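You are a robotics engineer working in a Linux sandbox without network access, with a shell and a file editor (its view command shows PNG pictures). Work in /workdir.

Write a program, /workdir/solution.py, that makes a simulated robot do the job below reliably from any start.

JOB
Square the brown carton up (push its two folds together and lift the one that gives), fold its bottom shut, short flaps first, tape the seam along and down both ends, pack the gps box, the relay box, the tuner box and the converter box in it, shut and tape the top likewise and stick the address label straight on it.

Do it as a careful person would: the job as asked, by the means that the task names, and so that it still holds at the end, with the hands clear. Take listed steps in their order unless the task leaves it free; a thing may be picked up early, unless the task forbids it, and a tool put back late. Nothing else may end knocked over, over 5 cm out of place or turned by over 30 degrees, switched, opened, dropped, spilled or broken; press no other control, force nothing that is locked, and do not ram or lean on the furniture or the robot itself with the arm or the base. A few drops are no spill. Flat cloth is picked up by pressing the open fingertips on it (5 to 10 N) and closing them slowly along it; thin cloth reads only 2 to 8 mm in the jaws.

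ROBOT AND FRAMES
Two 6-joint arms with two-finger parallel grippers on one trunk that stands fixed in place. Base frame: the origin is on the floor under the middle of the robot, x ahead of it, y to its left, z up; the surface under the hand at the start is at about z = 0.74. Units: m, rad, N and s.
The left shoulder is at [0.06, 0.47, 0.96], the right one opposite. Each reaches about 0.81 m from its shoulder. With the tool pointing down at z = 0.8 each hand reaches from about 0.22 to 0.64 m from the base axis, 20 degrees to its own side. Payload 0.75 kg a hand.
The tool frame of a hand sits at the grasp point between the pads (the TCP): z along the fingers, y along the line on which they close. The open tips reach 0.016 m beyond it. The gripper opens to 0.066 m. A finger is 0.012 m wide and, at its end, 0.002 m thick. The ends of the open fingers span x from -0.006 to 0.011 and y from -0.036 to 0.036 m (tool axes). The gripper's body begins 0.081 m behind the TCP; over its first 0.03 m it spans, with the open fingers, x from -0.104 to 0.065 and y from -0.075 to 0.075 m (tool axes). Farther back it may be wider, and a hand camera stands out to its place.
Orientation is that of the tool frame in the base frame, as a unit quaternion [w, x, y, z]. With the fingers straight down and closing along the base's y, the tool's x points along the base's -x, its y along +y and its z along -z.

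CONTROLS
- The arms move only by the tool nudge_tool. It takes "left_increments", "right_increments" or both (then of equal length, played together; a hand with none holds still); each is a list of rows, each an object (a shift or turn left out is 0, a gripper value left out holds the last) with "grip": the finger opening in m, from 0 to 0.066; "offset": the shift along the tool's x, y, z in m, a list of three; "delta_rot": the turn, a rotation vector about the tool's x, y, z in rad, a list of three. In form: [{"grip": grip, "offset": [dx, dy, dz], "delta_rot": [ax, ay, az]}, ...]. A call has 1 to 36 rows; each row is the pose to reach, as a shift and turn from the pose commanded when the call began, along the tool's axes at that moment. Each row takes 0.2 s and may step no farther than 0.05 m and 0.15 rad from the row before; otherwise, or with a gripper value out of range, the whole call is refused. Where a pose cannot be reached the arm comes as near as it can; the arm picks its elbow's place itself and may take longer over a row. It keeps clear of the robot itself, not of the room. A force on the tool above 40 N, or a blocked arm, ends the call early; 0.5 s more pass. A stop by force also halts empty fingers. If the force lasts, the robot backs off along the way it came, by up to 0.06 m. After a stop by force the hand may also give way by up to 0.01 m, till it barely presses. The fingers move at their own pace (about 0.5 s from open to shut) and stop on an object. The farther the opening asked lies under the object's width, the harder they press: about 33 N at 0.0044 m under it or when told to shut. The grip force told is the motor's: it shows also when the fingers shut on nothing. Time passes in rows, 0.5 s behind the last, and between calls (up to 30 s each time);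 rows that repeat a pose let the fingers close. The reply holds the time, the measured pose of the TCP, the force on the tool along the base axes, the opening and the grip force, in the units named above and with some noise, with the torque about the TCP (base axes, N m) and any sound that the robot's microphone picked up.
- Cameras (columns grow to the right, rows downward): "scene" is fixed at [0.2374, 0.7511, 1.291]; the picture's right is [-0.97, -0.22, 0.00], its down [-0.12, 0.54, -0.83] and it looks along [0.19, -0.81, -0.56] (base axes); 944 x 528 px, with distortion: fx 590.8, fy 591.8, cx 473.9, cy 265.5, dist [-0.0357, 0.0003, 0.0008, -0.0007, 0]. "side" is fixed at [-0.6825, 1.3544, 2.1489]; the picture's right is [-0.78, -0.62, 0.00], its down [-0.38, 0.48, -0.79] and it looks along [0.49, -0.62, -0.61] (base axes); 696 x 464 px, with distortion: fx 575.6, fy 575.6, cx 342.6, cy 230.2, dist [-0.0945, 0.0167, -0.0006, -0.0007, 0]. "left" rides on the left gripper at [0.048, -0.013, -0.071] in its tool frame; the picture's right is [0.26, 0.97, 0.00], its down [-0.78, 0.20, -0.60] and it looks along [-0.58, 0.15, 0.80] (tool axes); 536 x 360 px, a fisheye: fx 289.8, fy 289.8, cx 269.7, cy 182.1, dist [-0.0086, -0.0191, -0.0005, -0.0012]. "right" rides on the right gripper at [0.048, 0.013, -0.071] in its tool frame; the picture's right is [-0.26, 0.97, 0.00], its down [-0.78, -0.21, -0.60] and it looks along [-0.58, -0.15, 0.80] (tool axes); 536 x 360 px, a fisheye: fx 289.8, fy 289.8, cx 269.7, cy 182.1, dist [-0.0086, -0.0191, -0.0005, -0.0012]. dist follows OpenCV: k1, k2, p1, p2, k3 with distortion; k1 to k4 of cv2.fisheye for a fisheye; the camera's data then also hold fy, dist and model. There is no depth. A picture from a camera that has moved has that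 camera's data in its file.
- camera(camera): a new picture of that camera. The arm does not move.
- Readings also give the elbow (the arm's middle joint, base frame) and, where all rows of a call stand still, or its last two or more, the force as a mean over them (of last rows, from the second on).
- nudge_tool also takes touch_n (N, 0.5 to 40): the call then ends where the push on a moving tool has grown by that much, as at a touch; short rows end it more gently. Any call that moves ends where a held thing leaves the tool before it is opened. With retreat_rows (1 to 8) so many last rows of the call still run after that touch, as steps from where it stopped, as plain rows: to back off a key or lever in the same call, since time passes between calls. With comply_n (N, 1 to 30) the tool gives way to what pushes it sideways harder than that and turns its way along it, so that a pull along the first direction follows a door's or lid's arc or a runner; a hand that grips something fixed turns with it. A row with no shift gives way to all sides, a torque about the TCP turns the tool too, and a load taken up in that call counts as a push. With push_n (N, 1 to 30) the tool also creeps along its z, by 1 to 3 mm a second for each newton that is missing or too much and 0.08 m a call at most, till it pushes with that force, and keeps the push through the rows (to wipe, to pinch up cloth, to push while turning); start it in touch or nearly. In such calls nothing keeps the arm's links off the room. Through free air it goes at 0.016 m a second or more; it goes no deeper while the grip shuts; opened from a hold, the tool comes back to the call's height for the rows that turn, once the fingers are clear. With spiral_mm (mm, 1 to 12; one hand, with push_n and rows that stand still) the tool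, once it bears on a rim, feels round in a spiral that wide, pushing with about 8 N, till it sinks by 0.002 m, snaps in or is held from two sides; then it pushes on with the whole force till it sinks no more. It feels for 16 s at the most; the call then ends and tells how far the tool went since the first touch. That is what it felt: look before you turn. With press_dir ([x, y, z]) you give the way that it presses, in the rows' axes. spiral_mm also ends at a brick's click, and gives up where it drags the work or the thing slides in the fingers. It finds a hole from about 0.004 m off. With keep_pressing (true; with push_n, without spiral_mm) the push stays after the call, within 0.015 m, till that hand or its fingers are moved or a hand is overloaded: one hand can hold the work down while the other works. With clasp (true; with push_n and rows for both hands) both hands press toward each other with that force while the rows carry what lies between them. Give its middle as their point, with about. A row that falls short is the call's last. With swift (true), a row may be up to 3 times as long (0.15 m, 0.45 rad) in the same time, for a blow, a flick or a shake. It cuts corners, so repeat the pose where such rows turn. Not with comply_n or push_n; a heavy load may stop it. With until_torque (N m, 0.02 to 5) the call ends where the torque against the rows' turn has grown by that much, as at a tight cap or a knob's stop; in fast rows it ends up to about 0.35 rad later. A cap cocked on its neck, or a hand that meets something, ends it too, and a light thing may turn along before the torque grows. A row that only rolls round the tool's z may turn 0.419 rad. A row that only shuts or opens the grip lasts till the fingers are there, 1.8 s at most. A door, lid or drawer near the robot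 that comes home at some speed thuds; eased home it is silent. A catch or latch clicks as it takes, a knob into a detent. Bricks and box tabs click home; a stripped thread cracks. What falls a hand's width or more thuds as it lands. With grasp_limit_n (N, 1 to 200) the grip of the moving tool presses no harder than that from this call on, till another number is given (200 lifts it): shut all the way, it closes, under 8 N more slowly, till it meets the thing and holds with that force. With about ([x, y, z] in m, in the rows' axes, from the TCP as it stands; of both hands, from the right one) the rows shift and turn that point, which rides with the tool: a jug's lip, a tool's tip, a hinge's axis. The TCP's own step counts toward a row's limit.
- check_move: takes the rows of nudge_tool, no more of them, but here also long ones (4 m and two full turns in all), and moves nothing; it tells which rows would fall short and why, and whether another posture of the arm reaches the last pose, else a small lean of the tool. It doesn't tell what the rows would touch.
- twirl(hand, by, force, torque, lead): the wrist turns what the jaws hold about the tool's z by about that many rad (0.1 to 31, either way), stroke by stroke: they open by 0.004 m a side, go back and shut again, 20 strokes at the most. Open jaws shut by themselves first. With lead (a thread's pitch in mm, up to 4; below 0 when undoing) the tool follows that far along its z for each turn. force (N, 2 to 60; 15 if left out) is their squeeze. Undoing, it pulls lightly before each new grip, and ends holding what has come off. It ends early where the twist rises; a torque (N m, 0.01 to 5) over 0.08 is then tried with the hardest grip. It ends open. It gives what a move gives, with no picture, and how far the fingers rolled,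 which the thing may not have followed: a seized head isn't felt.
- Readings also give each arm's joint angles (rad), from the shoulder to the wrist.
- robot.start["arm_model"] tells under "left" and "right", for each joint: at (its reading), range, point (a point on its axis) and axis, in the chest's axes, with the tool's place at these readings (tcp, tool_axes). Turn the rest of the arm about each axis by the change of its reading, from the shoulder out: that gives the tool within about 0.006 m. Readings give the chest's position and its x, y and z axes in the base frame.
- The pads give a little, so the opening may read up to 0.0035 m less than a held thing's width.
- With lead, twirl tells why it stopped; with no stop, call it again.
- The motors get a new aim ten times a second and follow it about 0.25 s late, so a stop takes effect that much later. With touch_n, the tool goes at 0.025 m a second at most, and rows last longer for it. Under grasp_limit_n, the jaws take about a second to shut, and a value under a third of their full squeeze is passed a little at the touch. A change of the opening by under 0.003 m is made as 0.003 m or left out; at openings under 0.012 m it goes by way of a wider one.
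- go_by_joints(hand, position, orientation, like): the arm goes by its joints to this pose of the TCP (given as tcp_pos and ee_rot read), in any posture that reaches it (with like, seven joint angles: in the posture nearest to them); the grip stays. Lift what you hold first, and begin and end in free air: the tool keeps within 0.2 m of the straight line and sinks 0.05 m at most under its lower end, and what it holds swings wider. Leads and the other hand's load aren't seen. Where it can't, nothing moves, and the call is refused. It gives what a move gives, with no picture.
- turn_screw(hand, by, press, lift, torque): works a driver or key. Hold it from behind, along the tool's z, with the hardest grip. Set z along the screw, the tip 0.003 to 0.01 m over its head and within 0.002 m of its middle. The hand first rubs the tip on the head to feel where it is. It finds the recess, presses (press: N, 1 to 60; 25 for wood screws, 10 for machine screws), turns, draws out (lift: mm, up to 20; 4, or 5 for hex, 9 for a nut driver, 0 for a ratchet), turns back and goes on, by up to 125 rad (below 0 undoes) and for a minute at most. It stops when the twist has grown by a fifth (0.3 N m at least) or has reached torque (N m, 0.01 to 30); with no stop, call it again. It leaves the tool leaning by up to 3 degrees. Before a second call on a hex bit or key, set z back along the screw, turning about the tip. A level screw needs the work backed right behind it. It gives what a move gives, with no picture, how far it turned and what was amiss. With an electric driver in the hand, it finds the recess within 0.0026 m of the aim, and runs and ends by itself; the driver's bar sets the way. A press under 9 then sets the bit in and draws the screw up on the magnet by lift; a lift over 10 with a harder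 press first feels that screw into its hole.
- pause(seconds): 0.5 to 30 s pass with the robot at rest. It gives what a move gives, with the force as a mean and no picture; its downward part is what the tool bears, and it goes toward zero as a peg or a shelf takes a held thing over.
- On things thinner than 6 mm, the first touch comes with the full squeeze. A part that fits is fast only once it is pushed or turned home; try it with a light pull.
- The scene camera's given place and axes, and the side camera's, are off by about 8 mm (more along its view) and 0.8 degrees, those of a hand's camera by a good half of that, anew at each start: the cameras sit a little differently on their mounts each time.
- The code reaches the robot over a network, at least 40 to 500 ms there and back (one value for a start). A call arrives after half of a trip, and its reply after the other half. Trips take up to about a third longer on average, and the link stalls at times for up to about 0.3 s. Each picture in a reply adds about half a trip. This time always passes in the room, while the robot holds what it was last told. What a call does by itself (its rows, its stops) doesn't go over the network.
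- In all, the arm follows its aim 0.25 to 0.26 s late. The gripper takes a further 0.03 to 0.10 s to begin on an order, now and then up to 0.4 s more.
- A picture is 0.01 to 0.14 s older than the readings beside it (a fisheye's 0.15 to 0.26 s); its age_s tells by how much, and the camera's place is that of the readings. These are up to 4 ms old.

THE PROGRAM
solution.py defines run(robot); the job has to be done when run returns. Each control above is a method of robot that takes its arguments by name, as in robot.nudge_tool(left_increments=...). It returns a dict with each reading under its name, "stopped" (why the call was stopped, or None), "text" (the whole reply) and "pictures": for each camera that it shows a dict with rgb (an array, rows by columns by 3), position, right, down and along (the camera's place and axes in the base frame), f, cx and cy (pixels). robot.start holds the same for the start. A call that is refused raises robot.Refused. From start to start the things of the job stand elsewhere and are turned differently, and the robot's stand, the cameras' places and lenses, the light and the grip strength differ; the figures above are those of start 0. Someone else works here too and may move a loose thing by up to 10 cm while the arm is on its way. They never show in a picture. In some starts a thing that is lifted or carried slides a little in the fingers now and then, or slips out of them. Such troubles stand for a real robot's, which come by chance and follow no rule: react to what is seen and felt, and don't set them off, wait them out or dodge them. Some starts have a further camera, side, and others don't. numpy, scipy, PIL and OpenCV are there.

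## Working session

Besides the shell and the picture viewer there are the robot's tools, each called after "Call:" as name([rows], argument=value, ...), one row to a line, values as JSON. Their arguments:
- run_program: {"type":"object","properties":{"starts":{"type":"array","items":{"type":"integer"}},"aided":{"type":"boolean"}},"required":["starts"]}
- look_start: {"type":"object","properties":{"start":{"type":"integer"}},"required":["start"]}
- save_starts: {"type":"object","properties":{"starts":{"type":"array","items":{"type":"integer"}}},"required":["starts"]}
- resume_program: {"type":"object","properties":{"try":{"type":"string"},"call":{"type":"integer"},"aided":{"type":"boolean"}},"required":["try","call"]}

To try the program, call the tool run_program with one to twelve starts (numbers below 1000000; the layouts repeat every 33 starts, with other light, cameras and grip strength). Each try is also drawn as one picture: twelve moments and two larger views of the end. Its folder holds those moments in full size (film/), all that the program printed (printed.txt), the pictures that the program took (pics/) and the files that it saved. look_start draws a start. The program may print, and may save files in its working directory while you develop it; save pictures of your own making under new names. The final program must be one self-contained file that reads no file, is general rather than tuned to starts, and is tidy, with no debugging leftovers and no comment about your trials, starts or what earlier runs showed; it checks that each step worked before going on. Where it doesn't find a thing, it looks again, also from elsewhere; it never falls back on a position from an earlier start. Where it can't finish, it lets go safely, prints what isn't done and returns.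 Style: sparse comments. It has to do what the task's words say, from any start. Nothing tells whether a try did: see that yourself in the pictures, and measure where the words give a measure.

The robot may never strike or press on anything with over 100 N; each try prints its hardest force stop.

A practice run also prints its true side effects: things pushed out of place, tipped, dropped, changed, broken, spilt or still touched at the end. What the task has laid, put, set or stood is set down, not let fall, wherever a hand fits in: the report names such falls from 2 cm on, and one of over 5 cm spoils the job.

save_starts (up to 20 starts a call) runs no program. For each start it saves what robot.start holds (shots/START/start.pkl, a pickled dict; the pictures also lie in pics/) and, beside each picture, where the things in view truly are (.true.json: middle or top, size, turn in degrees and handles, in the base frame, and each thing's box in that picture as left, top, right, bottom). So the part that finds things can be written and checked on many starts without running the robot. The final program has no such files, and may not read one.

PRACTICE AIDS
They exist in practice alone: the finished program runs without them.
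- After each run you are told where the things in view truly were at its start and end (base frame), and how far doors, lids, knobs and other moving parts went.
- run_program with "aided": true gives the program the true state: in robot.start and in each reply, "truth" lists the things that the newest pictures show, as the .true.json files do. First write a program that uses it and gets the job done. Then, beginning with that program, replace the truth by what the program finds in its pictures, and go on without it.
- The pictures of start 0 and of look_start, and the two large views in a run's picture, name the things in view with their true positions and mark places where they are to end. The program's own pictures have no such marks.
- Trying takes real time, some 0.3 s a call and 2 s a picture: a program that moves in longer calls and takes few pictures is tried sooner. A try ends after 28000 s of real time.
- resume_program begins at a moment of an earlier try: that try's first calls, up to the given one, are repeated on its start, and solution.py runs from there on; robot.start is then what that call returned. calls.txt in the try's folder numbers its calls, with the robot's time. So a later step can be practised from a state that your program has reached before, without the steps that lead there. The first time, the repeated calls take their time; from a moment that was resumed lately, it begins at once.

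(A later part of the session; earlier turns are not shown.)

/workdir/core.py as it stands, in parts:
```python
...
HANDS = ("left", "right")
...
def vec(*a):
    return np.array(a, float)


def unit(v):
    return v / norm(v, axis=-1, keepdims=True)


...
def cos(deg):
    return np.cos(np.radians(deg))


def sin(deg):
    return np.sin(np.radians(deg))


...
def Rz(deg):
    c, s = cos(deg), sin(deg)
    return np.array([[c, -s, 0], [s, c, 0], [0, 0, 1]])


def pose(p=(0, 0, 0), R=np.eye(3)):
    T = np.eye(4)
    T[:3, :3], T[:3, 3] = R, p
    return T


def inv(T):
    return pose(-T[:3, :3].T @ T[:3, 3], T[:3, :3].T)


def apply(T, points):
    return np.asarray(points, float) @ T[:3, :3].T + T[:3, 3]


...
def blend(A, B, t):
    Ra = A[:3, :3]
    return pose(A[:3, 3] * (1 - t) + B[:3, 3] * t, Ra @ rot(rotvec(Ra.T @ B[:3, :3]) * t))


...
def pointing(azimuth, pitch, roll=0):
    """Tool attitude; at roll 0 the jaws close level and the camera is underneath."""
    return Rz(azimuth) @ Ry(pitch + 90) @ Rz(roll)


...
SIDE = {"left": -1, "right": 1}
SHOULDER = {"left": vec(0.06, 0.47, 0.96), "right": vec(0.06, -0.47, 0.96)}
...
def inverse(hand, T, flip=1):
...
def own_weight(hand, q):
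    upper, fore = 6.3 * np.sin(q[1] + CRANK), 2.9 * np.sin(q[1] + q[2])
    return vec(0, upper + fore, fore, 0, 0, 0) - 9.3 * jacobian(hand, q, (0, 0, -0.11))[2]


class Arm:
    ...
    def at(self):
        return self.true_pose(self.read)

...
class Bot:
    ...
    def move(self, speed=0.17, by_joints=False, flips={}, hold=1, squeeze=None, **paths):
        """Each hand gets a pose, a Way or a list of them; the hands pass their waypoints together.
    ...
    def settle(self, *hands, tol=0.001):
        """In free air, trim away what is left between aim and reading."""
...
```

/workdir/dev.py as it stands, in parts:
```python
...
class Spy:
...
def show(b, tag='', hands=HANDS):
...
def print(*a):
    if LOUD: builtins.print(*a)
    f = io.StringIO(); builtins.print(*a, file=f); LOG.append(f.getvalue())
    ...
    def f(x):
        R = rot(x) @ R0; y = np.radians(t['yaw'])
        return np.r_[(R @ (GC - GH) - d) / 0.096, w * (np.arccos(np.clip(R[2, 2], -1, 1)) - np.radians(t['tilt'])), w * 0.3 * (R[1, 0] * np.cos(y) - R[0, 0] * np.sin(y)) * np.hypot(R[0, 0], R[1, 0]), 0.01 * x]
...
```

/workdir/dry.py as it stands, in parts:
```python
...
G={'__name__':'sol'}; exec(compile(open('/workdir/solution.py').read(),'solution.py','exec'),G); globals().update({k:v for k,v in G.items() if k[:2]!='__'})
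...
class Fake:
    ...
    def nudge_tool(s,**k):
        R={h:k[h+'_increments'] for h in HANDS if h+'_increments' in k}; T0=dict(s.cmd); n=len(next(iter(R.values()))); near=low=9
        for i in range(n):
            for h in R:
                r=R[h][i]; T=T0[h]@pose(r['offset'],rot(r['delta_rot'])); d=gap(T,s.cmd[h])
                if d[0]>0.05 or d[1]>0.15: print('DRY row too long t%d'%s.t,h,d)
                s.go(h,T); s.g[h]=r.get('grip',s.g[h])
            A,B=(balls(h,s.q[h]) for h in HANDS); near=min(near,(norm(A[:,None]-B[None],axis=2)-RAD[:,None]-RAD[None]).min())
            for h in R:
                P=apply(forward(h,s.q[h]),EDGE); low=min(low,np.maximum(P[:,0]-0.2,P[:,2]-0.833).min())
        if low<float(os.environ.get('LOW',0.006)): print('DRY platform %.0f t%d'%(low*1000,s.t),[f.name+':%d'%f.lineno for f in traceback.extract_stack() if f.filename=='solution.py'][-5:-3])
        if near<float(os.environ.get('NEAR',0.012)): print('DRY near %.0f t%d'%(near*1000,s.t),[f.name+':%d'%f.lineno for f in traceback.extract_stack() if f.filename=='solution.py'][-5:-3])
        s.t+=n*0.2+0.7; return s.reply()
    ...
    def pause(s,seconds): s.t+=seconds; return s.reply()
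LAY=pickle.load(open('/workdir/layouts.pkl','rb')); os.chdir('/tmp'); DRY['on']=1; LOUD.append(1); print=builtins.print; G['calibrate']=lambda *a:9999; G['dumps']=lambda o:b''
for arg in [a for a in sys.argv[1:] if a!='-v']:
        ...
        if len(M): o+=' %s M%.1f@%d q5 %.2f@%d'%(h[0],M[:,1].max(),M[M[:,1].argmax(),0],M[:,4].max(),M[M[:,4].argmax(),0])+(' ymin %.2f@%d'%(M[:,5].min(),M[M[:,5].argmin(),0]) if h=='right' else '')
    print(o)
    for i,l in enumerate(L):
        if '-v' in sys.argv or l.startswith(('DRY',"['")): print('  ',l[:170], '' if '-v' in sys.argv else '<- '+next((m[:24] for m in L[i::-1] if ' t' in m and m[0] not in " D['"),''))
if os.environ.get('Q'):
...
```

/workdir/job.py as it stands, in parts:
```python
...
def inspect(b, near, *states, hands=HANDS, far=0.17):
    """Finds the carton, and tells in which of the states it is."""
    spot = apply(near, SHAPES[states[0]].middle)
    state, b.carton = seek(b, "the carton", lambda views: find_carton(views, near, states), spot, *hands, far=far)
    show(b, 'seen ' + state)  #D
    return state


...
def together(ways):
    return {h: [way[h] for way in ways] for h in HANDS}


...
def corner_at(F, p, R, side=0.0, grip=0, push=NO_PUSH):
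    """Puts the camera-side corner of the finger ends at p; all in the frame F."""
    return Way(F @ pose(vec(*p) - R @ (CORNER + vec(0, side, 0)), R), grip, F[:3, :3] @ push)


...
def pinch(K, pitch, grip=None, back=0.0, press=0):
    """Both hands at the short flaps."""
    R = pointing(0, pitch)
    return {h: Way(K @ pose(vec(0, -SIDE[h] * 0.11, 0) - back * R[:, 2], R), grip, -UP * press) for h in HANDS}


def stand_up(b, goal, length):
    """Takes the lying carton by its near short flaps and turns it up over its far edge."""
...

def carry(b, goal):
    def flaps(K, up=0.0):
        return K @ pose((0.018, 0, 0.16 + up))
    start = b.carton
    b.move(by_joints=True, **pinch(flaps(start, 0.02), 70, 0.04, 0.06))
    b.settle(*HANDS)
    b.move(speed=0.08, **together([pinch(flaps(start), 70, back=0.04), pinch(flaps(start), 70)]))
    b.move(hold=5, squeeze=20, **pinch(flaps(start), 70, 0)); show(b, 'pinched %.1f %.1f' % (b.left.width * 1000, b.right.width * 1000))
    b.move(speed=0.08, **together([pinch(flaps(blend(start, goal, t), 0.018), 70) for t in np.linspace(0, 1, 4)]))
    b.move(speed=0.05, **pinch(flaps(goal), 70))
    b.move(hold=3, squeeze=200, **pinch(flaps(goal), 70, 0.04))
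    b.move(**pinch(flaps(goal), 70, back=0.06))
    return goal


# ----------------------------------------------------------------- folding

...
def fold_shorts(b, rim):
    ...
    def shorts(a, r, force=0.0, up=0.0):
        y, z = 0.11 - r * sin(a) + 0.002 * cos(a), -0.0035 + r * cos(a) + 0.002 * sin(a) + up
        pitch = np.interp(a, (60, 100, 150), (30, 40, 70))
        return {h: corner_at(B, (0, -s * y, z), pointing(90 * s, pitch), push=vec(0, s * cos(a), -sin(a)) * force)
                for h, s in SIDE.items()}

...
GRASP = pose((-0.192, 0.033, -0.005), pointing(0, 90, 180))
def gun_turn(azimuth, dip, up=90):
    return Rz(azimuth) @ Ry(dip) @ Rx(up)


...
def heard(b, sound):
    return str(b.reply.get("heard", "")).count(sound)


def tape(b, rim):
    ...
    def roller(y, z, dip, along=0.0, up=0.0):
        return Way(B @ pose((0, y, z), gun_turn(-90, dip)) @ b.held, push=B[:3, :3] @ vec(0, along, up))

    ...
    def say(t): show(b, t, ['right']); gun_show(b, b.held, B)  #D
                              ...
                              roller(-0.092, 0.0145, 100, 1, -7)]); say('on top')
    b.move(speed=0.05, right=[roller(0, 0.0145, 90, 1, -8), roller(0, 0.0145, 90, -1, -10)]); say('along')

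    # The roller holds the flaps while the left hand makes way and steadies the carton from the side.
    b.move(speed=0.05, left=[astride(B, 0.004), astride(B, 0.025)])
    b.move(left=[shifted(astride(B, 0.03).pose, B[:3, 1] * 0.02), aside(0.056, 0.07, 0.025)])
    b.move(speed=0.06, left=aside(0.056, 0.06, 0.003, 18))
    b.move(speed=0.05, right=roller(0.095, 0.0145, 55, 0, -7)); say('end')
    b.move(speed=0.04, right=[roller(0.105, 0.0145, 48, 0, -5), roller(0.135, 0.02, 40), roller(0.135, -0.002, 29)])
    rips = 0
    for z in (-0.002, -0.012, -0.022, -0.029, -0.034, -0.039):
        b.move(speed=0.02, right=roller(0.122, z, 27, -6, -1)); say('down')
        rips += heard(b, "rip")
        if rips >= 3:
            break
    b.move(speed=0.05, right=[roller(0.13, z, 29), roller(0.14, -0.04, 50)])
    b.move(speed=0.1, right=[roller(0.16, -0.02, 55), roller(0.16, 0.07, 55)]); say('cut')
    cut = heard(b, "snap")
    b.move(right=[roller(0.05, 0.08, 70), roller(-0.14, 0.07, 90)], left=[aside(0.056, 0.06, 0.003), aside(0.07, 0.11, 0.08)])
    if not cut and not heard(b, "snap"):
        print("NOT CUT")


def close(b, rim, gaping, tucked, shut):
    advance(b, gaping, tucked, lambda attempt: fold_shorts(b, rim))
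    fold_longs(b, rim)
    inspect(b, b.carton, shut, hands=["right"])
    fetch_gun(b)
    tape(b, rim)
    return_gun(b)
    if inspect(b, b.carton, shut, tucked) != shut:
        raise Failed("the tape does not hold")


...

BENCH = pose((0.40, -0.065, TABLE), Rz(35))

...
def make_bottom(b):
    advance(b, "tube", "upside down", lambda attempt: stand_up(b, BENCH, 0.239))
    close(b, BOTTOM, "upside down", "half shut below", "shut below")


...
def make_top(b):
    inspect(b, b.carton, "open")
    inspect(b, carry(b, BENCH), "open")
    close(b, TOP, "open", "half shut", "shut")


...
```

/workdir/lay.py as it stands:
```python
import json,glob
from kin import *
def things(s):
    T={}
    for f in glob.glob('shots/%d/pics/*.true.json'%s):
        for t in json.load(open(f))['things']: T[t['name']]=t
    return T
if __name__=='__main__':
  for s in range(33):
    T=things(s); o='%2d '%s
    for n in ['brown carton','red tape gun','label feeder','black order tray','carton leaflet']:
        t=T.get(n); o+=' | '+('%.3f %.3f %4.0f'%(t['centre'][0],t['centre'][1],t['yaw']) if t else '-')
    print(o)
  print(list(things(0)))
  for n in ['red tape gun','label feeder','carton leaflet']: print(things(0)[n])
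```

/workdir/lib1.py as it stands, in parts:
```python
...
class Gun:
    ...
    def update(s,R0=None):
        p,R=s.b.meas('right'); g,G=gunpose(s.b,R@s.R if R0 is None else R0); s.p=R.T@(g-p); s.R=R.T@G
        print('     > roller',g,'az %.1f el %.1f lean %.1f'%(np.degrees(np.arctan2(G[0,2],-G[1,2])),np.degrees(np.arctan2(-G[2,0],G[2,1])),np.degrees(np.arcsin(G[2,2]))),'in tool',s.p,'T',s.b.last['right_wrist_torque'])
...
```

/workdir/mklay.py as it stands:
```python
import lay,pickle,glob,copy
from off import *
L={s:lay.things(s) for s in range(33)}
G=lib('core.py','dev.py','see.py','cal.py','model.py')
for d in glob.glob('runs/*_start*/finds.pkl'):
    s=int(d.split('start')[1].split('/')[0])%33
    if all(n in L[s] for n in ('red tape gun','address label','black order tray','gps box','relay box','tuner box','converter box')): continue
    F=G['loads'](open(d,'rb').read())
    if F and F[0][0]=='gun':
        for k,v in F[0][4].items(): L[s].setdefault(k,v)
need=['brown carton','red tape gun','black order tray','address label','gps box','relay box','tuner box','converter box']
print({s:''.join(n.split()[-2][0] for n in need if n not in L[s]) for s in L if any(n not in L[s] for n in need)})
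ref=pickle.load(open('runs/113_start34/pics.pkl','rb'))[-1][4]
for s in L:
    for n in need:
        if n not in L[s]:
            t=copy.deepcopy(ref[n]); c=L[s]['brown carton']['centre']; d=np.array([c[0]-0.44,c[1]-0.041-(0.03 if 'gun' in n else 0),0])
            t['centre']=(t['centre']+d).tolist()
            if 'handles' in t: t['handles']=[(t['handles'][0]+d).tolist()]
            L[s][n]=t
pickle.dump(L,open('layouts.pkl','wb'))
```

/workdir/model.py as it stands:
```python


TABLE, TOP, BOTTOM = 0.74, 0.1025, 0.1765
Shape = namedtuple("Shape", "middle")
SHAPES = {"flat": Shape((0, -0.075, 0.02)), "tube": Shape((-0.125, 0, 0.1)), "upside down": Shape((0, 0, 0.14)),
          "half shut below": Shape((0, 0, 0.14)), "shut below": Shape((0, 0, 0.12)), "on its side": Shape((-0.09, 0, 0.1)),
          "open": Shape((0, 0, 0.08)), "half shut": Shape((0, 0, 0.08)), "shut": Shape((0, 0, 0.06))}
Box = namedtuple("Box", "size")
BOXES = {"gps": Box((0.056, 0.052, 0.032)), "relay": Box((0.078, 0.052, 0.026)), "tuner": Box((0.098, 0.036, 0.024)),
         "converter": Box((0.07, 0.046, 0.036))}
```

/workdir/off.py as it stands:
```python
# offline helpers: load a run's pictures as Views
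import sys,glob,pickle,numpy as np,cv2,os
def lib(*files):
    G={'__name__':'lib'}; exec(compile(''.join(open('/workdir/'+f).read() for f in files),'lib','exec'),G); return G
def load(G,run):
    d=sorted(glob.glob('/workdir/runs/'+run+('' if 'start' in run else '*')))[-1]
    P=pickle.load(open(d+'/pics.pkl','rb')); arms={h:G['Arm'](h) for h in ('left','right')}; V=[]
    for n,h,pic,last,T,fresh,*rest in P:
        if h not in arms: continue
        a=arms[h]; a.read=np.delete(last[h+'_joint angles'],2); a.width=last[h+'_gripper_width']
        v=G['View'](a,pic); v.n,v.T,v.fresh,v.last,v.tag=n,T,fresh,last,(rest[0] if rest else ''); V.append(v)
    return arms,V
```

```bash
cd /workdir && for s in 1 2 5 6 7 8; do echo "== $s"; grep 'MOVED\|dragged\|^push\|height\|seen tube\|seen flat\|held off\|gripped\| at \[' runs/121_start$s/log.txt | cut -c1-125 | sed 's/ l[-0-9]*,[-0-9]*,[-0-9]* F[-0-9,]*//; s/ r[-0-9]*,[-0-9]*,[-0-9]* F[-0-9,]*//' | awk '!(/MOVED/ && /box/ && /0\.7(59|93|6)\]/)' | tr '\n' ';' | cut -c1-1300; echo; done
```

```text
== 1
dragged [49 t64] | 455,65,742 y-86 t0;   height 7.2 over 1.7;push 3.1 [68 t87] | lw=13 456,87,742 y-87 t0;push 12.1 [69 t90] | lbf=1 lw=31 456,86,742 y-87 t0;seen tube [79 t115] | lw=85 458,-31,742 y-85 t0;gripped 22.0 [128 t225] |;   held off [  1.  -2. -11.] [-0.  3. -1.];   held off [  1.  -2. -10.] [-0.  3. -1.];MOVED 145 red tape gun [0.44, -0.098, 1.072] 45.0 [0.328, 0.05, 1.072] -55.0 0.05;MOVED 152 red tape gun [0.283, 0.107, 1.121] -56.0 [0.519, -0.207, 1.122] 45.0 0.06;   at [38. -1. 20.] 173.0 0;   at [27. 59. 20.] 86.0 0;   at [ 17. -55.  19.] 85.0 0;   at [36.  5. 54.] 84.0 0;gripped 22.0 [336 t621] dq[-0.    0.   -0.   -0.17 -0.    0.15] |;   held off [ 1. -2. -6.] [-0.  1. -1.];   held off [ 4.  1. -5.] [-0.  1.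 -0.];MOVED 346 red tape gun [0.555, -0.273, 0.877] 124.0 [0.547, -0.257, 0.876] 121.0 0.06;

== 2
dragged [49 t69] | 452,-42,743 y-91 t0;   height 7.7 over 0.2;push 2.3 [67 t93] | lw=12 455,-21,742 y-92 t0;push 9.9 [68 t96] | lw=28 454,-22,742 y-92 t0;MOVED 73 brown carton [0.455, -0.039, 0.742] -89.0 [0.452, -0.027, 0.742] -89.0 0.22;seen tube [78 t122] | lw=85 452,-27,742 y-89 t0;

== 5
dragged [49 t62] | 445,45,742 y-90 t0;   height 5.5 over 1.4;push 2.2 [67 t84] | lw=13 445,65,742 y-90 t0;push 11.2 [68 t86] | lw=31 445,64,742 y-90 t0;MOVED 73 brown carton [0.446, -0.039, 0.742] -89.0 [0.444, -0.025, 0.742] -88.0 0.22;seen tube [78 t111] | lw=85 444,-25,742 y-88 t0;gripped 22.2 [128 t223] |;   held off [ 2.  1. -8.] [-0.  3.  1.];   held off [ 4.  1. -7.] [-0.  2.  1.];MOVED 138 red tape gun [0.575, -0.266, 0.951] 132.0 [0.567, -0.253, 0.951] 128.0 0.06;   at [32. -5. 20.] -4.0 0;   at [28. 58. 20.] -96.0 0;   at [ 22. -60.  19.] -94.0 0;   at [30. -4. 54.] -95.0 0;gripped 22.5 [340 t618] |;   held off [  0.  -0. -10.] [-0.  3.  0.];   held off [ 1.  1. -9.] [-0.  2.  1.];

== 6
dragged [49 t60] | 449,38,742 y-92 t0;   height 5.2 over 1.4;push 2.7 [67 t80] | lw=14 449,59,742 y-93 t0;push 12.9 [68 t82] | lw=31 448,59,742 y-93 t0;seen tube [78 t107] | lw=85 440,-33,742 y-90 t0;gripped 23.2 [128 t215] | 347,-105,866 y-51 t90;

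== 7
dragged [49 t64] | 422,40,742 y-93 t0;   height 5.0 over 0.6;push 2.4 [67 t87] | lw=13 423,62,742 y-94 t0;push 12.3 [68 t89] | lw=31 423,61,742 y-94 t0;seen tube [78 t115] | lw=85 417,-30,742 y-92 t0;gripped 22.5 [127 t227] |;   held off [ 1. -4. -9.] [-1.  3.  0.];   held off [ 4. -3. -8.] [-0.  2.  0.];MOVED 152 red tape gun [0.278, 0.096, 1.126] -55.0 [0.524, -0.207, 1.126] 71.0 0.06;   at [30. -3. 20.] 175.0 0;   at [26. 59. 20.] -98.0 0;   at [ 16. -59.  19.] -98.0 0;   at [29. -4. 54.] -96.0 0;gripped 22.5 [334 t622] |;   held off [ 0. -3. -9.] [-1.  3.  0.];   held off [  2.  -4. -11.] [-1.  3. -0.];

== 8
dragged [49 t63] | 459,41,742 y-89 t0;dragged [65 t77] | 450,34,742 y-90 t0;   height 6.1 over 0.6;push 2.1 [83 t99] | lw=12 453,51,742 y-90 t0;push 11.1 [84 t102] | lw=30 453,50,742 y-91 t0;MOVED 89 brown carton [0.455, -0.043, 0.742] -89.0 [0.452, -0.034, 0.742] -89.0 0.22;seen tube [94 t127] | lw=85 452,-34,742 y-89 t0;gripped 22.3 [144 t237] |;   held off [5. 1. 4.] [-0.  0. -0.];   held off [3. 1. 3.] [-0.  0. -0.];   at [30. -8. 21.] 175.0 4;   at [26. 53. 20.] 83.0 0;   at [ 12. -58.  19.] 81.0 0;   at [21. -7. 54.] 82.0 0;gripped 22.4 [356 t635] |;   held off [4. 0. 8.] [ 0. -1. -0.];   held off [2. 2. 5.] [ 0. -1. -0.];
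```

```bash
cd /workdir && for s in 1 5 7 8; do echo "== $s"; awk '/^end /{c++} c==2' runs/121_start$s/log.txt | head -24 | cut -c1-100 | sed 's/ F[-0-9,]* |//' | grep -v '^\['; done
```

```text
== 1
end [353 t661] r0,1,6
   roller [-10.  89.  15.] el 52 off [-2.  9.  7.] [ 0. -1.  4.] w22.0 [-0.35, -0.19, 0.06]
down [355 t668] r-8,3,7
   roller [  0. 127. -21.] el 31 off [ -5. -17.   1.] [-0.  1. -4.] w22.4 [0.62, 0.36, 0.14]
down [356 t670] r-8,4,3
   roller [ -0. 127. -29.] el 31 off [ -5. -20.   2.] [-0.  1. -5.] w22.7 [0.58, 0.55, 0.05]
down [357 t671] r-9,4,7
   roller [  2. 127. -42.] el 31 off [ -6. -21.  -1.] [-0.  2. -5.] w22.7 [0.58, 0.56, 0.03]
down [358 t672] r-9,4,7
   roller [  2. 127. -49.] el 31 off [ -7. -22.  -1.] [-0.  1. -5.] w22.7 [0.55, 0.54, 0.03]
down [359 t674] r-9,4,4
   roller [  1. 127. -53.] el 31 off [ -6. -22.   1.] [-0.  1. -5.] w22.7 [0.57, 0.49, 0.03]
down [360 t675] r-9,4,5
   roller [  1. 127. -58.] el 31 off [ -6. -22.   1.] [-0.  1. -5.] w22.7 [0.53, 0.55, 0.07]
EXTRA snap the arm was blocked (hand on the robot's body); the commanded pose is now the measured on
== 5
end [357 t657] r-4,3,3
   roller [-2. 85. 15.] el 53 off [-0.  4.  2.] [ 0. -0.  1.] w21.7 [-0.37, -0.27, 0.12]
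EXTRA rip
EXTRA rip
down [359 t664] r-1,2,5
   roller [ -4. 125. -13.] el 29 off [-2. -9.  2.] [ 0. -0. -3.] w22.0 [0.72, 0.56, 0.0]
EXTRA rip
down [360 t665] r-1,2,8
   roller [ -6. 126. -28.] el 30 off [ -3. -12.   3.] [ 0. -0. -4.] w22.2 [0.7, 0.64, 0.07]
down [361 t667] r-1,2,8
   roller [ -6. 125. -35.] el 29 off [ -3. -10.   3.] [ 0. -0. -3.] w22.2 [0.65, 0.62, 0.01]
EXTRA rip
down [362 t668] r-4,2,4
   roller [ -6. 126. -42.] el 30 off [ -3. -13.   5.] [ 0. -1. -4.] w22.2 [0.57, 0.6, 0.0]
EXTRA snap
cut [364 t673] r0,-1,4
   roller [ -3. 173.  61.] el 59 off [ -3. -13.   2.] [ 0. -0. -4.] w22.2 [0.2, 0.06, -0.05]
lying [368 t688] r-1,1,1
seen shut [375 t703] l0,-2,0 F0,0,-2 r1,0,-1
== make_top [375 t703] l0,-2,0 F0,0,-2 r1,0,-1
   label taken [ 339. -468.  917.] yaw -90 39 [886. 948.]
seen shut [392 t725] l-1,-1,0 F3,-3,1 r-2,-1,-2
   label above [29.  2. 97.] yaw 1 34 [ 68.5 126.5]
   label down [32.  5.  7.] yaw 1 0 [ 1.5 12.5]
== 7
end [351 t662] r-2,2,4
   roller [-9. 85. 15.] el 53 off [1. 8. 8.] [ 0. -2.  1.] w21.6 [-0.28, -0.12, 0.0]
EXTRA rip
down [353 t669] r-4,2,7
   roller [ -8. 126. -15.] el 31 off [ -4. -11.   8.] [ 0. -2. -5.] w22.5 [0.7, 0.52, -0.1]
EXTRA rip
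down [354 t670] r-4,3,6
   roller [ -9. 126. -26.] el 32 off [ -5. -14.   8.] [ 1. -3. -6.] w22.8 [0.68, 0.61, 0.04]
down [355 t672] r-4,3,5
   roller [-11. 127. -36.] el 33 off [ -5. -16.  10.] [ 1. -3. -6.] w22.8 [0.64, 0.6, -0.02]
EXTRA rip
down [356 t673] r-4,3,4
   roller [-11. 126. -40.] el 32 off [ -5. -13.  10.] [ 1. -3. -6.] w22.8 [0.65, 0.6, -0.03]
EXTRA the arm was blocked; the commanded pose is now the measured one
== 8
end [373 t675] r-1,2,6
   roller [-6. 76. 15.] el 50 off [ 4. 16.  3.] [ 0. -2.  5.] w22.4 [-0.4, -0.15, 0.06]
EXTRA rip
down [375 t682] r-7,3,5
   roller [  4. 125. -27.] el 33 off [  0. -22.  -3.] [ 0. -1. -6.] w23.0 [0.66, 0.65, 0.03]
down [376 t684] r-8,4,3
   roller [  5. 128. -38.] el 35 off [ -1. -26.  -4.] [ 0. -0. -7.] w23.0 [0.72, 0.57, -0.07]
EXTRA rip, snap, rip
down [377 t685] r-8,5,6
   roller [  2. 127. -50.] el 34 off [ -2. -27.  -2.] [ 0. -1. -8.] w23.1 [0.69, 0.59, 0.02]
EXTRA rip the arm was blocked; the commanded pose is now the measured one
```

View /workdir/runs/121_start7/film.png

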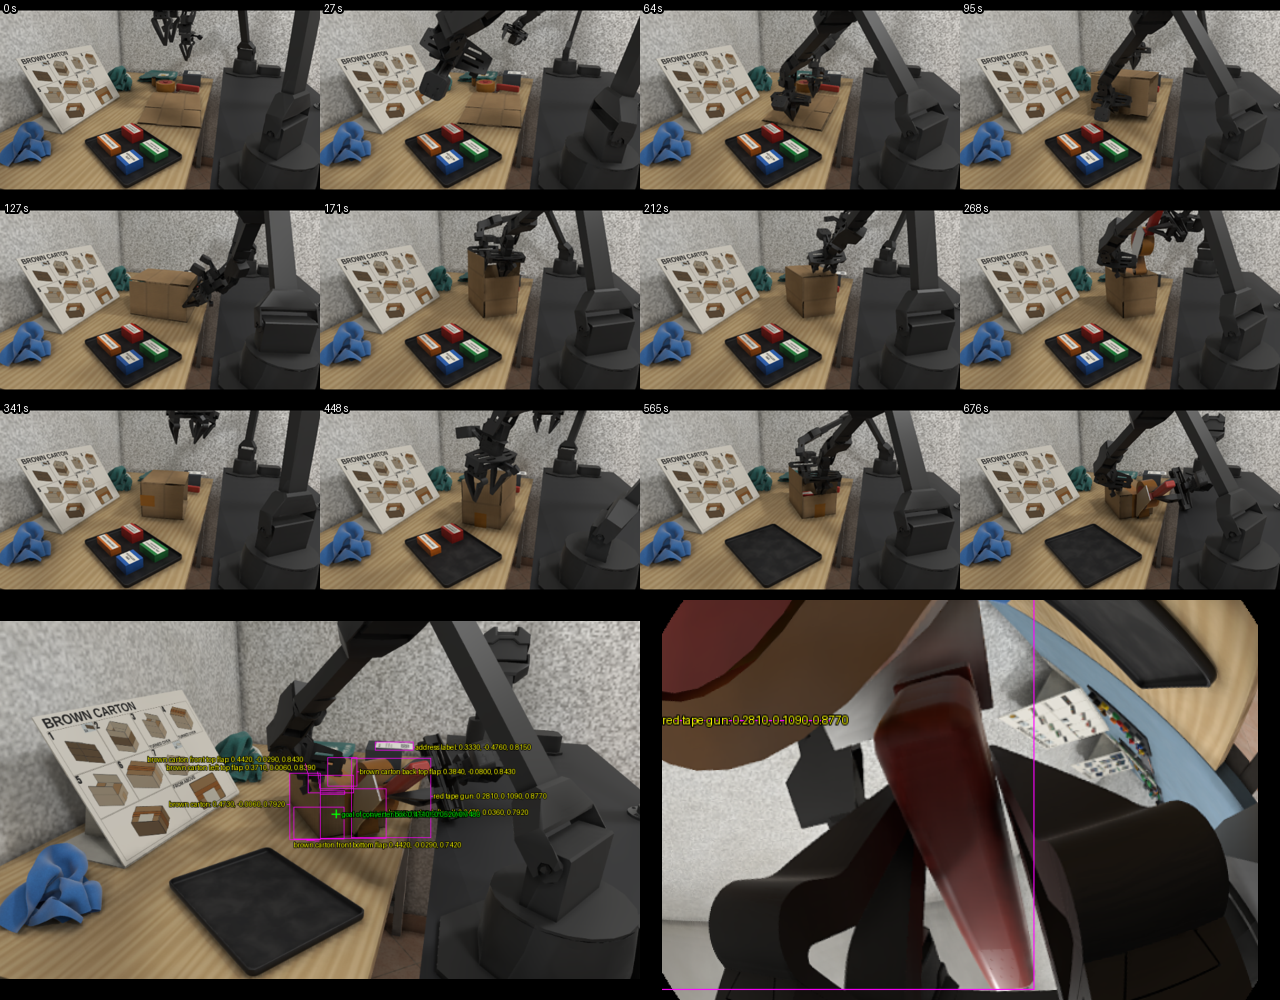

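```bash
cd /workdir && python3 - <<'X'
s=open('job.py').read()
a=s.index("    b.move(speed=0.04, right=[roller(0.105, 0.0145, 48"); e=s.index("    b.move(speed=0.1, right=[roller(0.16, -0.02, 55)")
s=s[:a]+'''    b.move(speed=0.04, right=[roller(0.105, 0.0145, 48, 0, -5), roller(0.135, 0.02, 35), roller(0.137, -0.003, 17)])

    # On this end the gun gives way in the grip, so the roller's height is reckoned from how near the hand comes to the wall.
    z, force, rips, length = -0.003, 6.0, heard(b, "rip"), norm(b.held[:2, 3])
    for _ in range(9):
        dip = np.interp(z, (-0.034, -0.003), (24, 16))
        b.move(speed=0.02, right=roller(0.122, z, dip, -force, -1))
        rips += heard(b, "rip")
        _, out, up = apply(inv(B), b.right.at[:3, 3])
        depth = np.sqrt(length ** 2 - (out - 0.126) ** 2) - up; say('down %.0f %d' % (depth * 1000, rips))
        if depth > 0.039:
            break
        if rips < 1 + int(depth > 0.021) and force < 9:
            force += 1.5
        else:
            z -= min(0.011, 0.042 - depth)
    b.move(speed=0.04, right=[roller(0.13, z, dip), roller(0.14, -0.03, 50)])
'''+s[e:]
s=s.replace("BENCH = pose((0.40, -0.065, TABLE), Rz(35))","import os; _B = eval(os.environ.get('B', '0.41, -0.065, 45'))  #D\nBENCH = pose((*_B[:2], TABLE), Rz(_B[2]))")
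open('job.py','w').write(s)
s=open('dry.py').read()
s=s.replace("    print(o)\n","    M=np.array([l[1:] for l in f.log if l[0]=='right']); o+=' gun '+' '.join('%.1f'%M[(M[:,0]>a)&(M[:,0]<=e),1].max() for a,e in zip(GT[::2],GT[1::2])); GT.clear(); print(o)\n")
s=s.replace("LAY=pickle.load","GT=[]\n_t=G['tape']\ndef tp(b,r): GT.append(b.robot.t); _t(b,r); GT.append(b.robot.t)\nG['tape']=tp\nLAY=pickle.load")
open('dry.py','w').write(s)
X
python3 mklay.py; ./go; for B in 0.40,-0.065,35 0.40,-0.065,45 0.42,-0.065,45 0.40,-0.065,52 0.42,-0.065,52 0.44,-0.065,45; do echo $B; B=$B python3 dry.py 7 | grep -v 'stand_up\|lay_down'| cut -c1-170; done
```

```text
{0: 't', 2: 'o', 3: 't', 4: 't', 5: 't', 6: 't', 7: 'o', 8: 't', 10: 't', 11: 't', 12: 't', 13: 't', 14: 't', 15: 't', 16: 't', 17: 't', 18: 't', 19: 't', 20: 't', 21: 't', 22: 't', 23: 't', 24: 'to', 25: 't', 26: 't', 27: 't', 28: 't', 29: 'to', 30: 'o', 31: 't', 32: 't'}
0.40,-0.065,35
7 t708 l M13.0@106 q5 2.50@37 r M14.0@600 q5 2.63@294 ymin -0.51@19 gun 13.9 14.0
0.40,-0.065,45
7 t106 l M12.4@71 q5 2.50@37 r M13.2@80 q5 2.50@103 ymin -0.51@19 gun 
0.42,-0.065,45
7 t106 l M12.4@71 q5 2.50@37 r M13.2@80 q5 2.50@103 ymin -0.51@19 gun 
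0.40,-0.065,52
7 t106 l M12.4@71 q5 2.50@37 r M13.2@80 q5 2.50@103 ymin -0.51@19 gun 
0.42,-0.065,52
7 t106 l M12.4@71 q5 2.50@37 r M13.2@80 q5 2.50@103 ymin -0.51@19 gun 
0.44,-0.065,45
7 t106 l M12.4@71 q5 2.50@37 r M13.2@80 q5 2.50@103 ymin -0.51@19 gun 
```

```bash
cd /workdir && python3 - <<'X'
s=open('job.py').read()
s=s.replace('''def carry(b, goal):
    def flaps(K, up=0.0):
        return K @ pose((0.018, 0, 0.16 + up))''','''def carry(b, goal, rim):
    def flaps(K, up=0.0):
        return K @ pose((0.018, 0, rim + 0.0575 + up))''')
s=s.replace('''    inspect(b, b.carton, "open")
    inspect(b, carry(b, BENCH), "open")
''','''    inspect(b, b.carton, "open")
''')
s=s.replace('''def close(b, rim, gaping, tucked, shut):
''','''def close(b, rim, gaping, tucked, shut):
    inspect(b, carry(b, BENCH, rim), gaping)
''')
s=s.replace("stand_up(b, BENCH, 0.239)","stand_up(b, pose((0.39, -0.04, TABLE), Rz(18)), 0.239)")
open('job.py','w').write(s)
s=open('dry.py').read()
s=s.replace("""('DRY',"['")""","""('DRY',"['")""").replace("'DRY platform %.0f t%d'%(low*1000,s.t),[f.name+':%d'%f.lineno for f in traceback.extract_stack() if f.filename=='solution.py'][-5:-3]","'DRY platform %.0f t%d'%(low*1000,s.t),[f.name+':%d'%f.lineno for f in traceback.extract_stack() if f.filename=='solution.py'][-4:-3]")
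open('dry.py','w').write(s)
X
./go; for B in 0.40,-0.065,45 0.42,-0.065,45 0.40,-0.065,52 0.42,-0.065,52 0.40,-0.04,58; do echo $B; B=$B python3 dry.py 7 | grep -v 'platform.*\(stand_up\|lay_down\)'| cut -c1-190; done
```

```text
0.40,-0.065,45
7 t139 l M12.9@133 q5 2.50@37 r M13.2@80 q5 2.50@103 ymin -0.51@19 gun 
   ['429,run', '1207,run', '1177,make_bottom', '1037,close', '878,carry', '283,move', '305,leg', '181,follow', '176,need'] sol.Failed: the left hand cannot reach [0.32  0.01 <- pinched 0.0 0
0.42,-0.065,45
7 t139 l M13.2@133 q5 2.50@37 r M13.2@80 q5 2.50@103 ymin -0.51@19 gun 
   ['429,run', '1207,run', '1177,make_bottom', '1037,close', '878,carry', '283,move', '305,leg', '181,follow', '176,need'] sol.Failed: the left hand cannot reach [0.344 0.01 <- pinched 0.0 0
0.40,-0.065,52
7 t139 l M13.2@133 q5 2.50@37 r M13.2@80 q5 2.50@103 ymin -0.51@19 gun 
   ['429,run', '1207,run', '1177,make_bottom', '1037,close', '878,carry', '283,move', '305,leg', '181,follow', '176,need'] sol.Failed: the left hand cannot reach [0.318 0.00 <- pinched 0.0 0
0.42,-0.065,52
7 t139 l M13.5@133 q5 2.50@37 r M13.2@80 q5 2.50@103 ymin -0.51@19 gun 
   ['429,run', '1207,run', '1177,make_bottom', '1037,close', '878,carry', '283,move', '305,leg', '181,follow', '176,need'] sol.Failed: the left hand cannot reach [0.341 0.01 <- pinched 0.0 0
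0.40,-0.04,58
7 t139 l M12.8@133 q5 2.50@37 r M13.2@80 q5 2.50@103 ymin -0.51@19 gun 
   ['429,run', '1207,run', '1177,make_bottom', '1037,close', '878,carry', '283,move', '305,leg', '181,follow', '176,need'] sol.Failed: the left hand cannot reach [0.305 0.01 <- pinched 0.0 0
```

```bash
cd /workdir && python3 - <<'X'
s=open('job.py').read()
a=s.index("def carry(b, goal, rim):"); e=s.index("# ----------------------------------------------------------------- folding")
s=s[:a]+'''def carry(b, goal, rim):
    def flaps(F, up=0.0, grip=None, back=0.0):
        K = F @ pose((0.012, 0, rim + 0.0575 + up))
        return {h: pinch(K, 74 - 12 * s, grip, back)[h] for h, s in SIDE.items()}
    start = b.carton
    b.move(by_joints=True, **flaps(start, 0.01, 0.04, 0.05))
    b.settle(*HANDS)
    b.move(speed=0.08, **together([flaps(start, back=0.04), flaps(start)]))
    b.move(hold=5, squeeze=20, **flaps(start, grip=0)); show(b, 'pinched %.1f %.1f' % (b.left.width * 1000, b.right.width * 1000))
    b.move(speed=0.08, **together([flaps(blend(start, goal, t), 0.015) for t in np.linspace(0, 1, 4)]))
    b.move(speed=0.05, **flaps(goal))
    b.move(hold=3, squeeze=200, **flaps(goal, grip=0.04))
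    b.move(**flaps(goal, back=0.045))
    return goal


'''+s[e:]
open('job.py','w').write(s)
X
./go; for B in 0.40,-0.065,45 0.42,-0.065,45 0.40,-0.05,52 0.42,-0.05,52 0.40,-0.04,58; do echo $B; B=$B python3 dry.py 7 | grep -v 'platform.*\(stand_up\|lay_down\)'| cut -c1-220; done
```

```text
0.40,-0.065,45
7 t144 l M12.6@138 q5 2.50@37 r M13.2@80 q5 2.50@103 ymin -0.51@19 gun 
   ['429,run', '1208,run', '1178,make_bottom', '1039,close', '674,advance', '1039,<lambda>', '898,fold_shorts', '283,move', '298,leg', '176,need'] sol.Failed: the right hand <- seen upside down [107 t1
0.42,-0.065,45
7 t144 l M12.9@138 q5 2.50@37 r M13.2@80 q5 2.50@103 ymin -0.51@19 gun 
   ['429,run', '1208,run', '1178,make_bottom', '1039,close', '674,advance', '1039,<lambda>', '898,fold_shorts', '283,move', '298,leg', '176,need'] sol.Failed: the right hand <- seen upside down [107 t1
0.40,-0.05,52
7 t145 l M12.4@71 q5 2.50@37 r M13.2@80 q5 2.50@103 ymin -0.51@19 gun 
   ['429,run', '1208,run', '1178,make_bottom', '1039,close', '674,advance', '1039,<lambda>', '898,fold_shorts', '283,move', '298,leg', '176,need'] sol.Failed: the right hand <- seen upside down [107 t1
0.42,-0.05,52
7 t145 l M12.6@138 q5 2.50@37 r M13.2@80 q5 2.50@103 ymin -0.51@19 gun 
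   ['429,run', '1208,run', '1178,make_bottom', '1039,close', '674,advance', '1039,<lambda>', '898,fold_shorts', '283,move', '298,leg', '176,need'] sol.Failed: the right hand <- seen upside down [107 t1
0.40,-0.04,58
7 t145 l M12.4@71 q5 2.50@37 r M13.2@80 q5 2.50@103 ymin -0.51@19 gun 
   ['429,run', '1208,run', '1178,make_bottom', '1039,close', '674,advance', '1039,<lambda>', '898,fold_shorts', '283,move', '298,leg', '176,need'] sol.Failed: the right hand <- seen upside down [107 t1
```

```bash
cd /workdir && python3 - <<'X'
s=open('job.py').read()
s=s.replace('''        pitch = np.interp(a, (60, 100, 150), (30, 40, 70))
        return {h: corner_at(B, (0, -s * y, z), pointing(90 * s, pitch), push=vec(0, s * cos(a), -sin(a)) * force)
                for h, s in SIDE.items()}''','''        pitch, skew = np.interp(a, (60, 100, 150), (30, 40, 70)), np.interp(a, (0, 80), (25, 0))
        return {h: corner_at(B, (0, -s * y, z), pointing(90 * s - skew, pitch), push=vec(0, s * cos(a), -sin(a)) * force)
                for h, s in SIDE.items()}''')
open('job.py','w').write(s)
X
./go; for B in 0.40,-0.065,45 0.42,-0.065,45 0.40,-0.05,52 0.42,-0.05,52 0.40,-0.04,58; do echo $B; B=$B python3 dry.py 7 | grep -v 'platform.*\(stand_up\|lay_down\)'| cut -c1-220; done
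```

```text
0.40,-0.065,45
7 t168 l M12.6@138 q5 2.79@150 r M13.2@150 q5 2.50@103 ymin -0.51@19 gun 
   ['429,run', '1208,run', '1178,make_bottom', '1039,close', '674,advance', '1039,<lambda>', '903,fold_shorts', '283,move', '305,leg', '190,follow'] sol.Failed: the left wri <- shorts in [110 t156] l13
0.42,-0.065,45
7 t167 l M12.9@138 q5 2.84@150 r M13.7@150 q5 2.50@103 ymin -0.51@19 gun 
   ['429,run', '1208,run', '1178,make_bottom', '1039,close', '674,advance', '1039,<lambda>', '903,fold_shorts', '283,move', '305,leg', '190,follow'] sol.Failed: the left wri <- shorts in [110 t156] l12
0.40,-0.05,52
7 t145 l M12.4@71 q5 2.50@37 r M13.2@80 q5 2.50@103 ymin -0.51@19 gun 
   ['429,run', '1208,run', '1178,make_bottom', '1039,close', '674,advance', '1039,<lambda>', '898,fold_shorts', '283,move', '298,leg', '176,need'] sol.Failed: the right hand <- seen upside down [107 t1
0.42,-0.05,52
7 t145 l M12.6@138 q5 2.50@37 r M13.2@80 q5 2.50@103 ymin -0.51@19 gun 
   ['429,run', '1208,run', '1178,make_bottom', '1039,close', '674,advance', '1039,<lambda>', '898,fold_shorts', '283,move', '298,leg', '176,need'] sol.Failed: the right hand <- seen upside down [107 t1
0.40,-0.04,58
7 t145 l M12.4@71 q5 2.50@37 r M13.2@80 q5 2.50@103 ymin -0.51@19 gun 
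   ['429,run', '1208,run', '1178,make_bottom', '1039,close', '674,advance', '1039,<lambda>', '898,fold_shorts', '283,move', '298,leg', '176,need'] sol.Failed: the right hand <- seen upside down [107 t1
```

```bash
cd /workdir && python3 - <<'X'
s=open('job.py').read()
s=s.replace('''        pitch, skew = np.interp(a, (60, 100, 150), (30, 40, 70)), np.interp(a, (0, 80), (25, 0))
        return {h: corner_at(B, (0, -s * y, z), pointing(90 * s - skew, pitch), push=vec(0, s * cos(a), -sin(a)) * force)
                for h, s in SIDE.items()}''','''        pitch, skew = np.interp(a, (100, 150), (42, 70)), np.interp(a, (0, 80), (25, 0))
        return {h: corner_at(B, (0, -s * y, z), pointing(azimuth, pitch), push=vec(0, s * cos(a), -sin(a)) * force)
                for (h, s), azimuth in zip(SIDE.items(), (-90, 90 - skew))}''')
open('job.py','w').write(s)
X
./go; for B in 0.40,-0.065,45 0.42,-0.065,45 0.40,-0.06,50; do echo $B; B=$B python3 dry.py 7 | grep -v 'platform.*\(stand_up\|lay_down\)'| cut -c1-220; done
```

```text
0.40,-0.065,45
7 t173 l M12.6@138 q5 2.50@37 r M13.2@80 q5 2.50@103 ymin -0.51@19 gun 
   ['429,run', '1208,run', '1178,make_bottom', '1040,close', '923,fold_longs', '283,move', '298,leg', '176,need'] sol.Failed: the right hand cannot reach [ 0.557 -0.091  1.0 <- seen half shut below [11
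0.42,-0.065,45
7 t173 l M12.9@138 q5 2.50@37 r M13.6@166 q5 2.50@103 ymin -0.51@19 gun 
   ['429,run', '1208,run', '1178,make_bottom', '1040,close', '923,fold_longs', '283,move', '298,leg', '176,need'] sol.Failed: the right hand cannot reach [ 0.577 -0.091  1.0 <- seen half shut below [11
0.40,-0.06,50
7 t145 l M12.5@138 q5 2.50@37 r M13.2@80 q5 2.50@103 ymin -0.51@19 gun 
   ['429,run', '1208,run', '1178,make_bottom', '1039,close', '674,advance', '1039,<lambda>', '898,fold_shorts', '283,move', '298,leg', '176,need'] sol.Failed: the right hand <- seen upside down [107 t1
```

```bash
cd /workdir && cat > /tmp/q.py <<'X'
from off import *
G=lib('core.py','dev.py','see.py','cal.py','model.py','job.py'); globals().update(G)
def D(h,T): return norm(T[:3,3]-0.1997*T[:3,2]-SHOULDER[h])
def M(T):
    q=inverse('right',T); return own_weight('right',q)[1]+3.5*(apply(T@inv(GRASP),(-.115,.05,0))[:2]-SHOULDER['right'][:2])@unit(vec(np.cos(q[0]),np.sin(q[0]))) if q is not None else 99
for x,y,a in [(.40,-.065,35),(.39,-.065,40),(.38,-.065,42),(.39,-.065,42),(.38,-.065,45),(.39,-.08,38),(.39,-.09,35),(.38,-.055,48)]:
    o='%s '%((x,y,a),)
    for rim in (BOTTOM,TOP):
        B=pose((x,y,TABLE+rim),Rz(a))
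        g=lambda y,z,d: M(B@pose((0,y,z),gun_turn(-90,d))@GRASP)
        lg=corner_at(B,(.075+.002+.019,-.06,.075-.006+.015),pointing(60,24)).pose
        o+='| old %.1f new %.1f %.1f long %.3f '%(g(.13,-.03,29),g(.137,-.003,17),g(.13,-.035,24),D('right',lg))
    B=pose((x,y,TABLE),Rz(a)); print(o,'corners',apply(B,(-.078,.112,0))[:2].round(3),apply(B,(-.078,-.112,0))[:2].round(3))
X
PYTHONPATH=. python3 /tmp/q.py; cat log.txt 2>/dev/null | head -3; python3 - <<'X'
import pickle
L=pickle.load(open('/workdir/layouts.pkl','rb'))
import glob
for s in (1,5,6,7,8,2,9,30):
    print(s,L[s]['red tape gun']['centre'],L[s]['red tape gun']['yaw'],L[s]['brown carton']['centre'],L[s]['brown carton']['yaw'])
for s in range(12):
    r=pickle.load(open('/workdir/shots/%d/start.pkl'%s,'rb')); print(s,r['right_gripper_force'],[k for k in r if 'grip' in k or 'payl' in k][:0],end='; ')
X
```

```text
1 [0.431, -0.304, 0.769] -2.0 [0.462, 0.041, 0.742] -86.0
5 [0.39899999999999997, -0.33799999999999997, 0.769] -2.0 [0.408, 0.037, 0.742] -90.0
6 [0.443, -0.314, 0.769] -2.0 [0.452, 0.061, 0.742] -92.0
7 [0.448, -0.29, 0.769] -8.0 [0.374, 0.021, 0.742] -82.0
8 [0.47, -0.314, 0.769] -2.0 [0.479, 0.061, 0.742] -84.0
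2 [0.544, -0.408, 0.769] -6.0 [0.441, -0.091, 0.742] -72.0
9 [0.559, -0.29, 0.769] -7.0 [0.496, 0.02, 0.742] -86.0
30 [0.413, -0.374, 0.769] 0.0 [0.404, -0.03, 0.742] -76.0
0 0.1 []; 1 0.2 []; 2 0.0 []; 3 0.0 []; 4 0.0 []; 5 0.1 []; 6 0.0 []; 7 0.0 []; 8 0.0 []; 9 0.1 []; 10 0.1 []; 11 0.0 []; Traceback (most recent call last):
  File "/tmp/q.py", line 1, in <module>
    from off import *
  File "/workdir/off.py", line 2, in <module>
    import sys,glob,pickle,numpy as np,cv2,os
ModuleNotFoundError: No module named 'cv2'
```

```bash
cd /workdir && echo $PYTHONPATH; cp /tmp/q.py q.py; python3 q.py
```

```text
(no output)
```

```bash
cd /workdir && sed -i "s/globals().update(G)/globals().update(G); print=builtins.print/" q.py; python3 q.py
```

```text
(0.4, -0.065, 35) | old 15.2 new 15.9 15.5 long 0.536 | old 15.5 new 16.1 15.7 long 0.522  corners [ 0.272 -0.018] [ 0.4   -0.201]
(0.39, -0.065, 40) | old 14.5 new 15.1 14.7 long 0.546 | old 14.8 new 15.3 15.0 long 0.533  corners [ 0.258 -0.029] [ 0.402 -0.201]
(0.38, -0.065, 42) | old 14.2 new 14.8 14.4 long 0.545 | old 14.5 new 15.0 14.7 long 0.531  corners [ 0.247 -0.034] [ 0.397 -0.2  ]
(0.39, -0.065, 42) | old 14.2 new 14.8 14.4 long 0.554 | old 14.5 new 15.0 14.7 long 0.540  corners [ 0.257 -0.034] [ 0.407 -0.2  ]
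(0.38, -0.065, 45) | old 13.7 new 14.3 14.0 long 0.556 | old 14.0 new 14.6 14.3 long 0.543  corners [ 0.246 -0.041] [ 0.404 -0.199]
(0.39, -0.08, 38) | old 14.3 new 15.0 14.6 long 0.533 | old 14.6 new 15.2 14.9 long 0.519  corners [ 0.26 -0.04] [ 0.397 -0.216]
(0.39, -0.09, 35) | old 14.5 new 15.1 14.8 long 0.518 | old 14.8 new 15.4 15.0 long 0.503  corners [ 0.262 -0.043] [ 0.39  -0.226]
(0.38, -0.055, 48) | old 13.5 new 14.1 13.8 long 0.572 | old 13.9 new 14.4 14.1 long 0.558  corners [ 0.245 -0.038] [ 0.411 -0.188]
```

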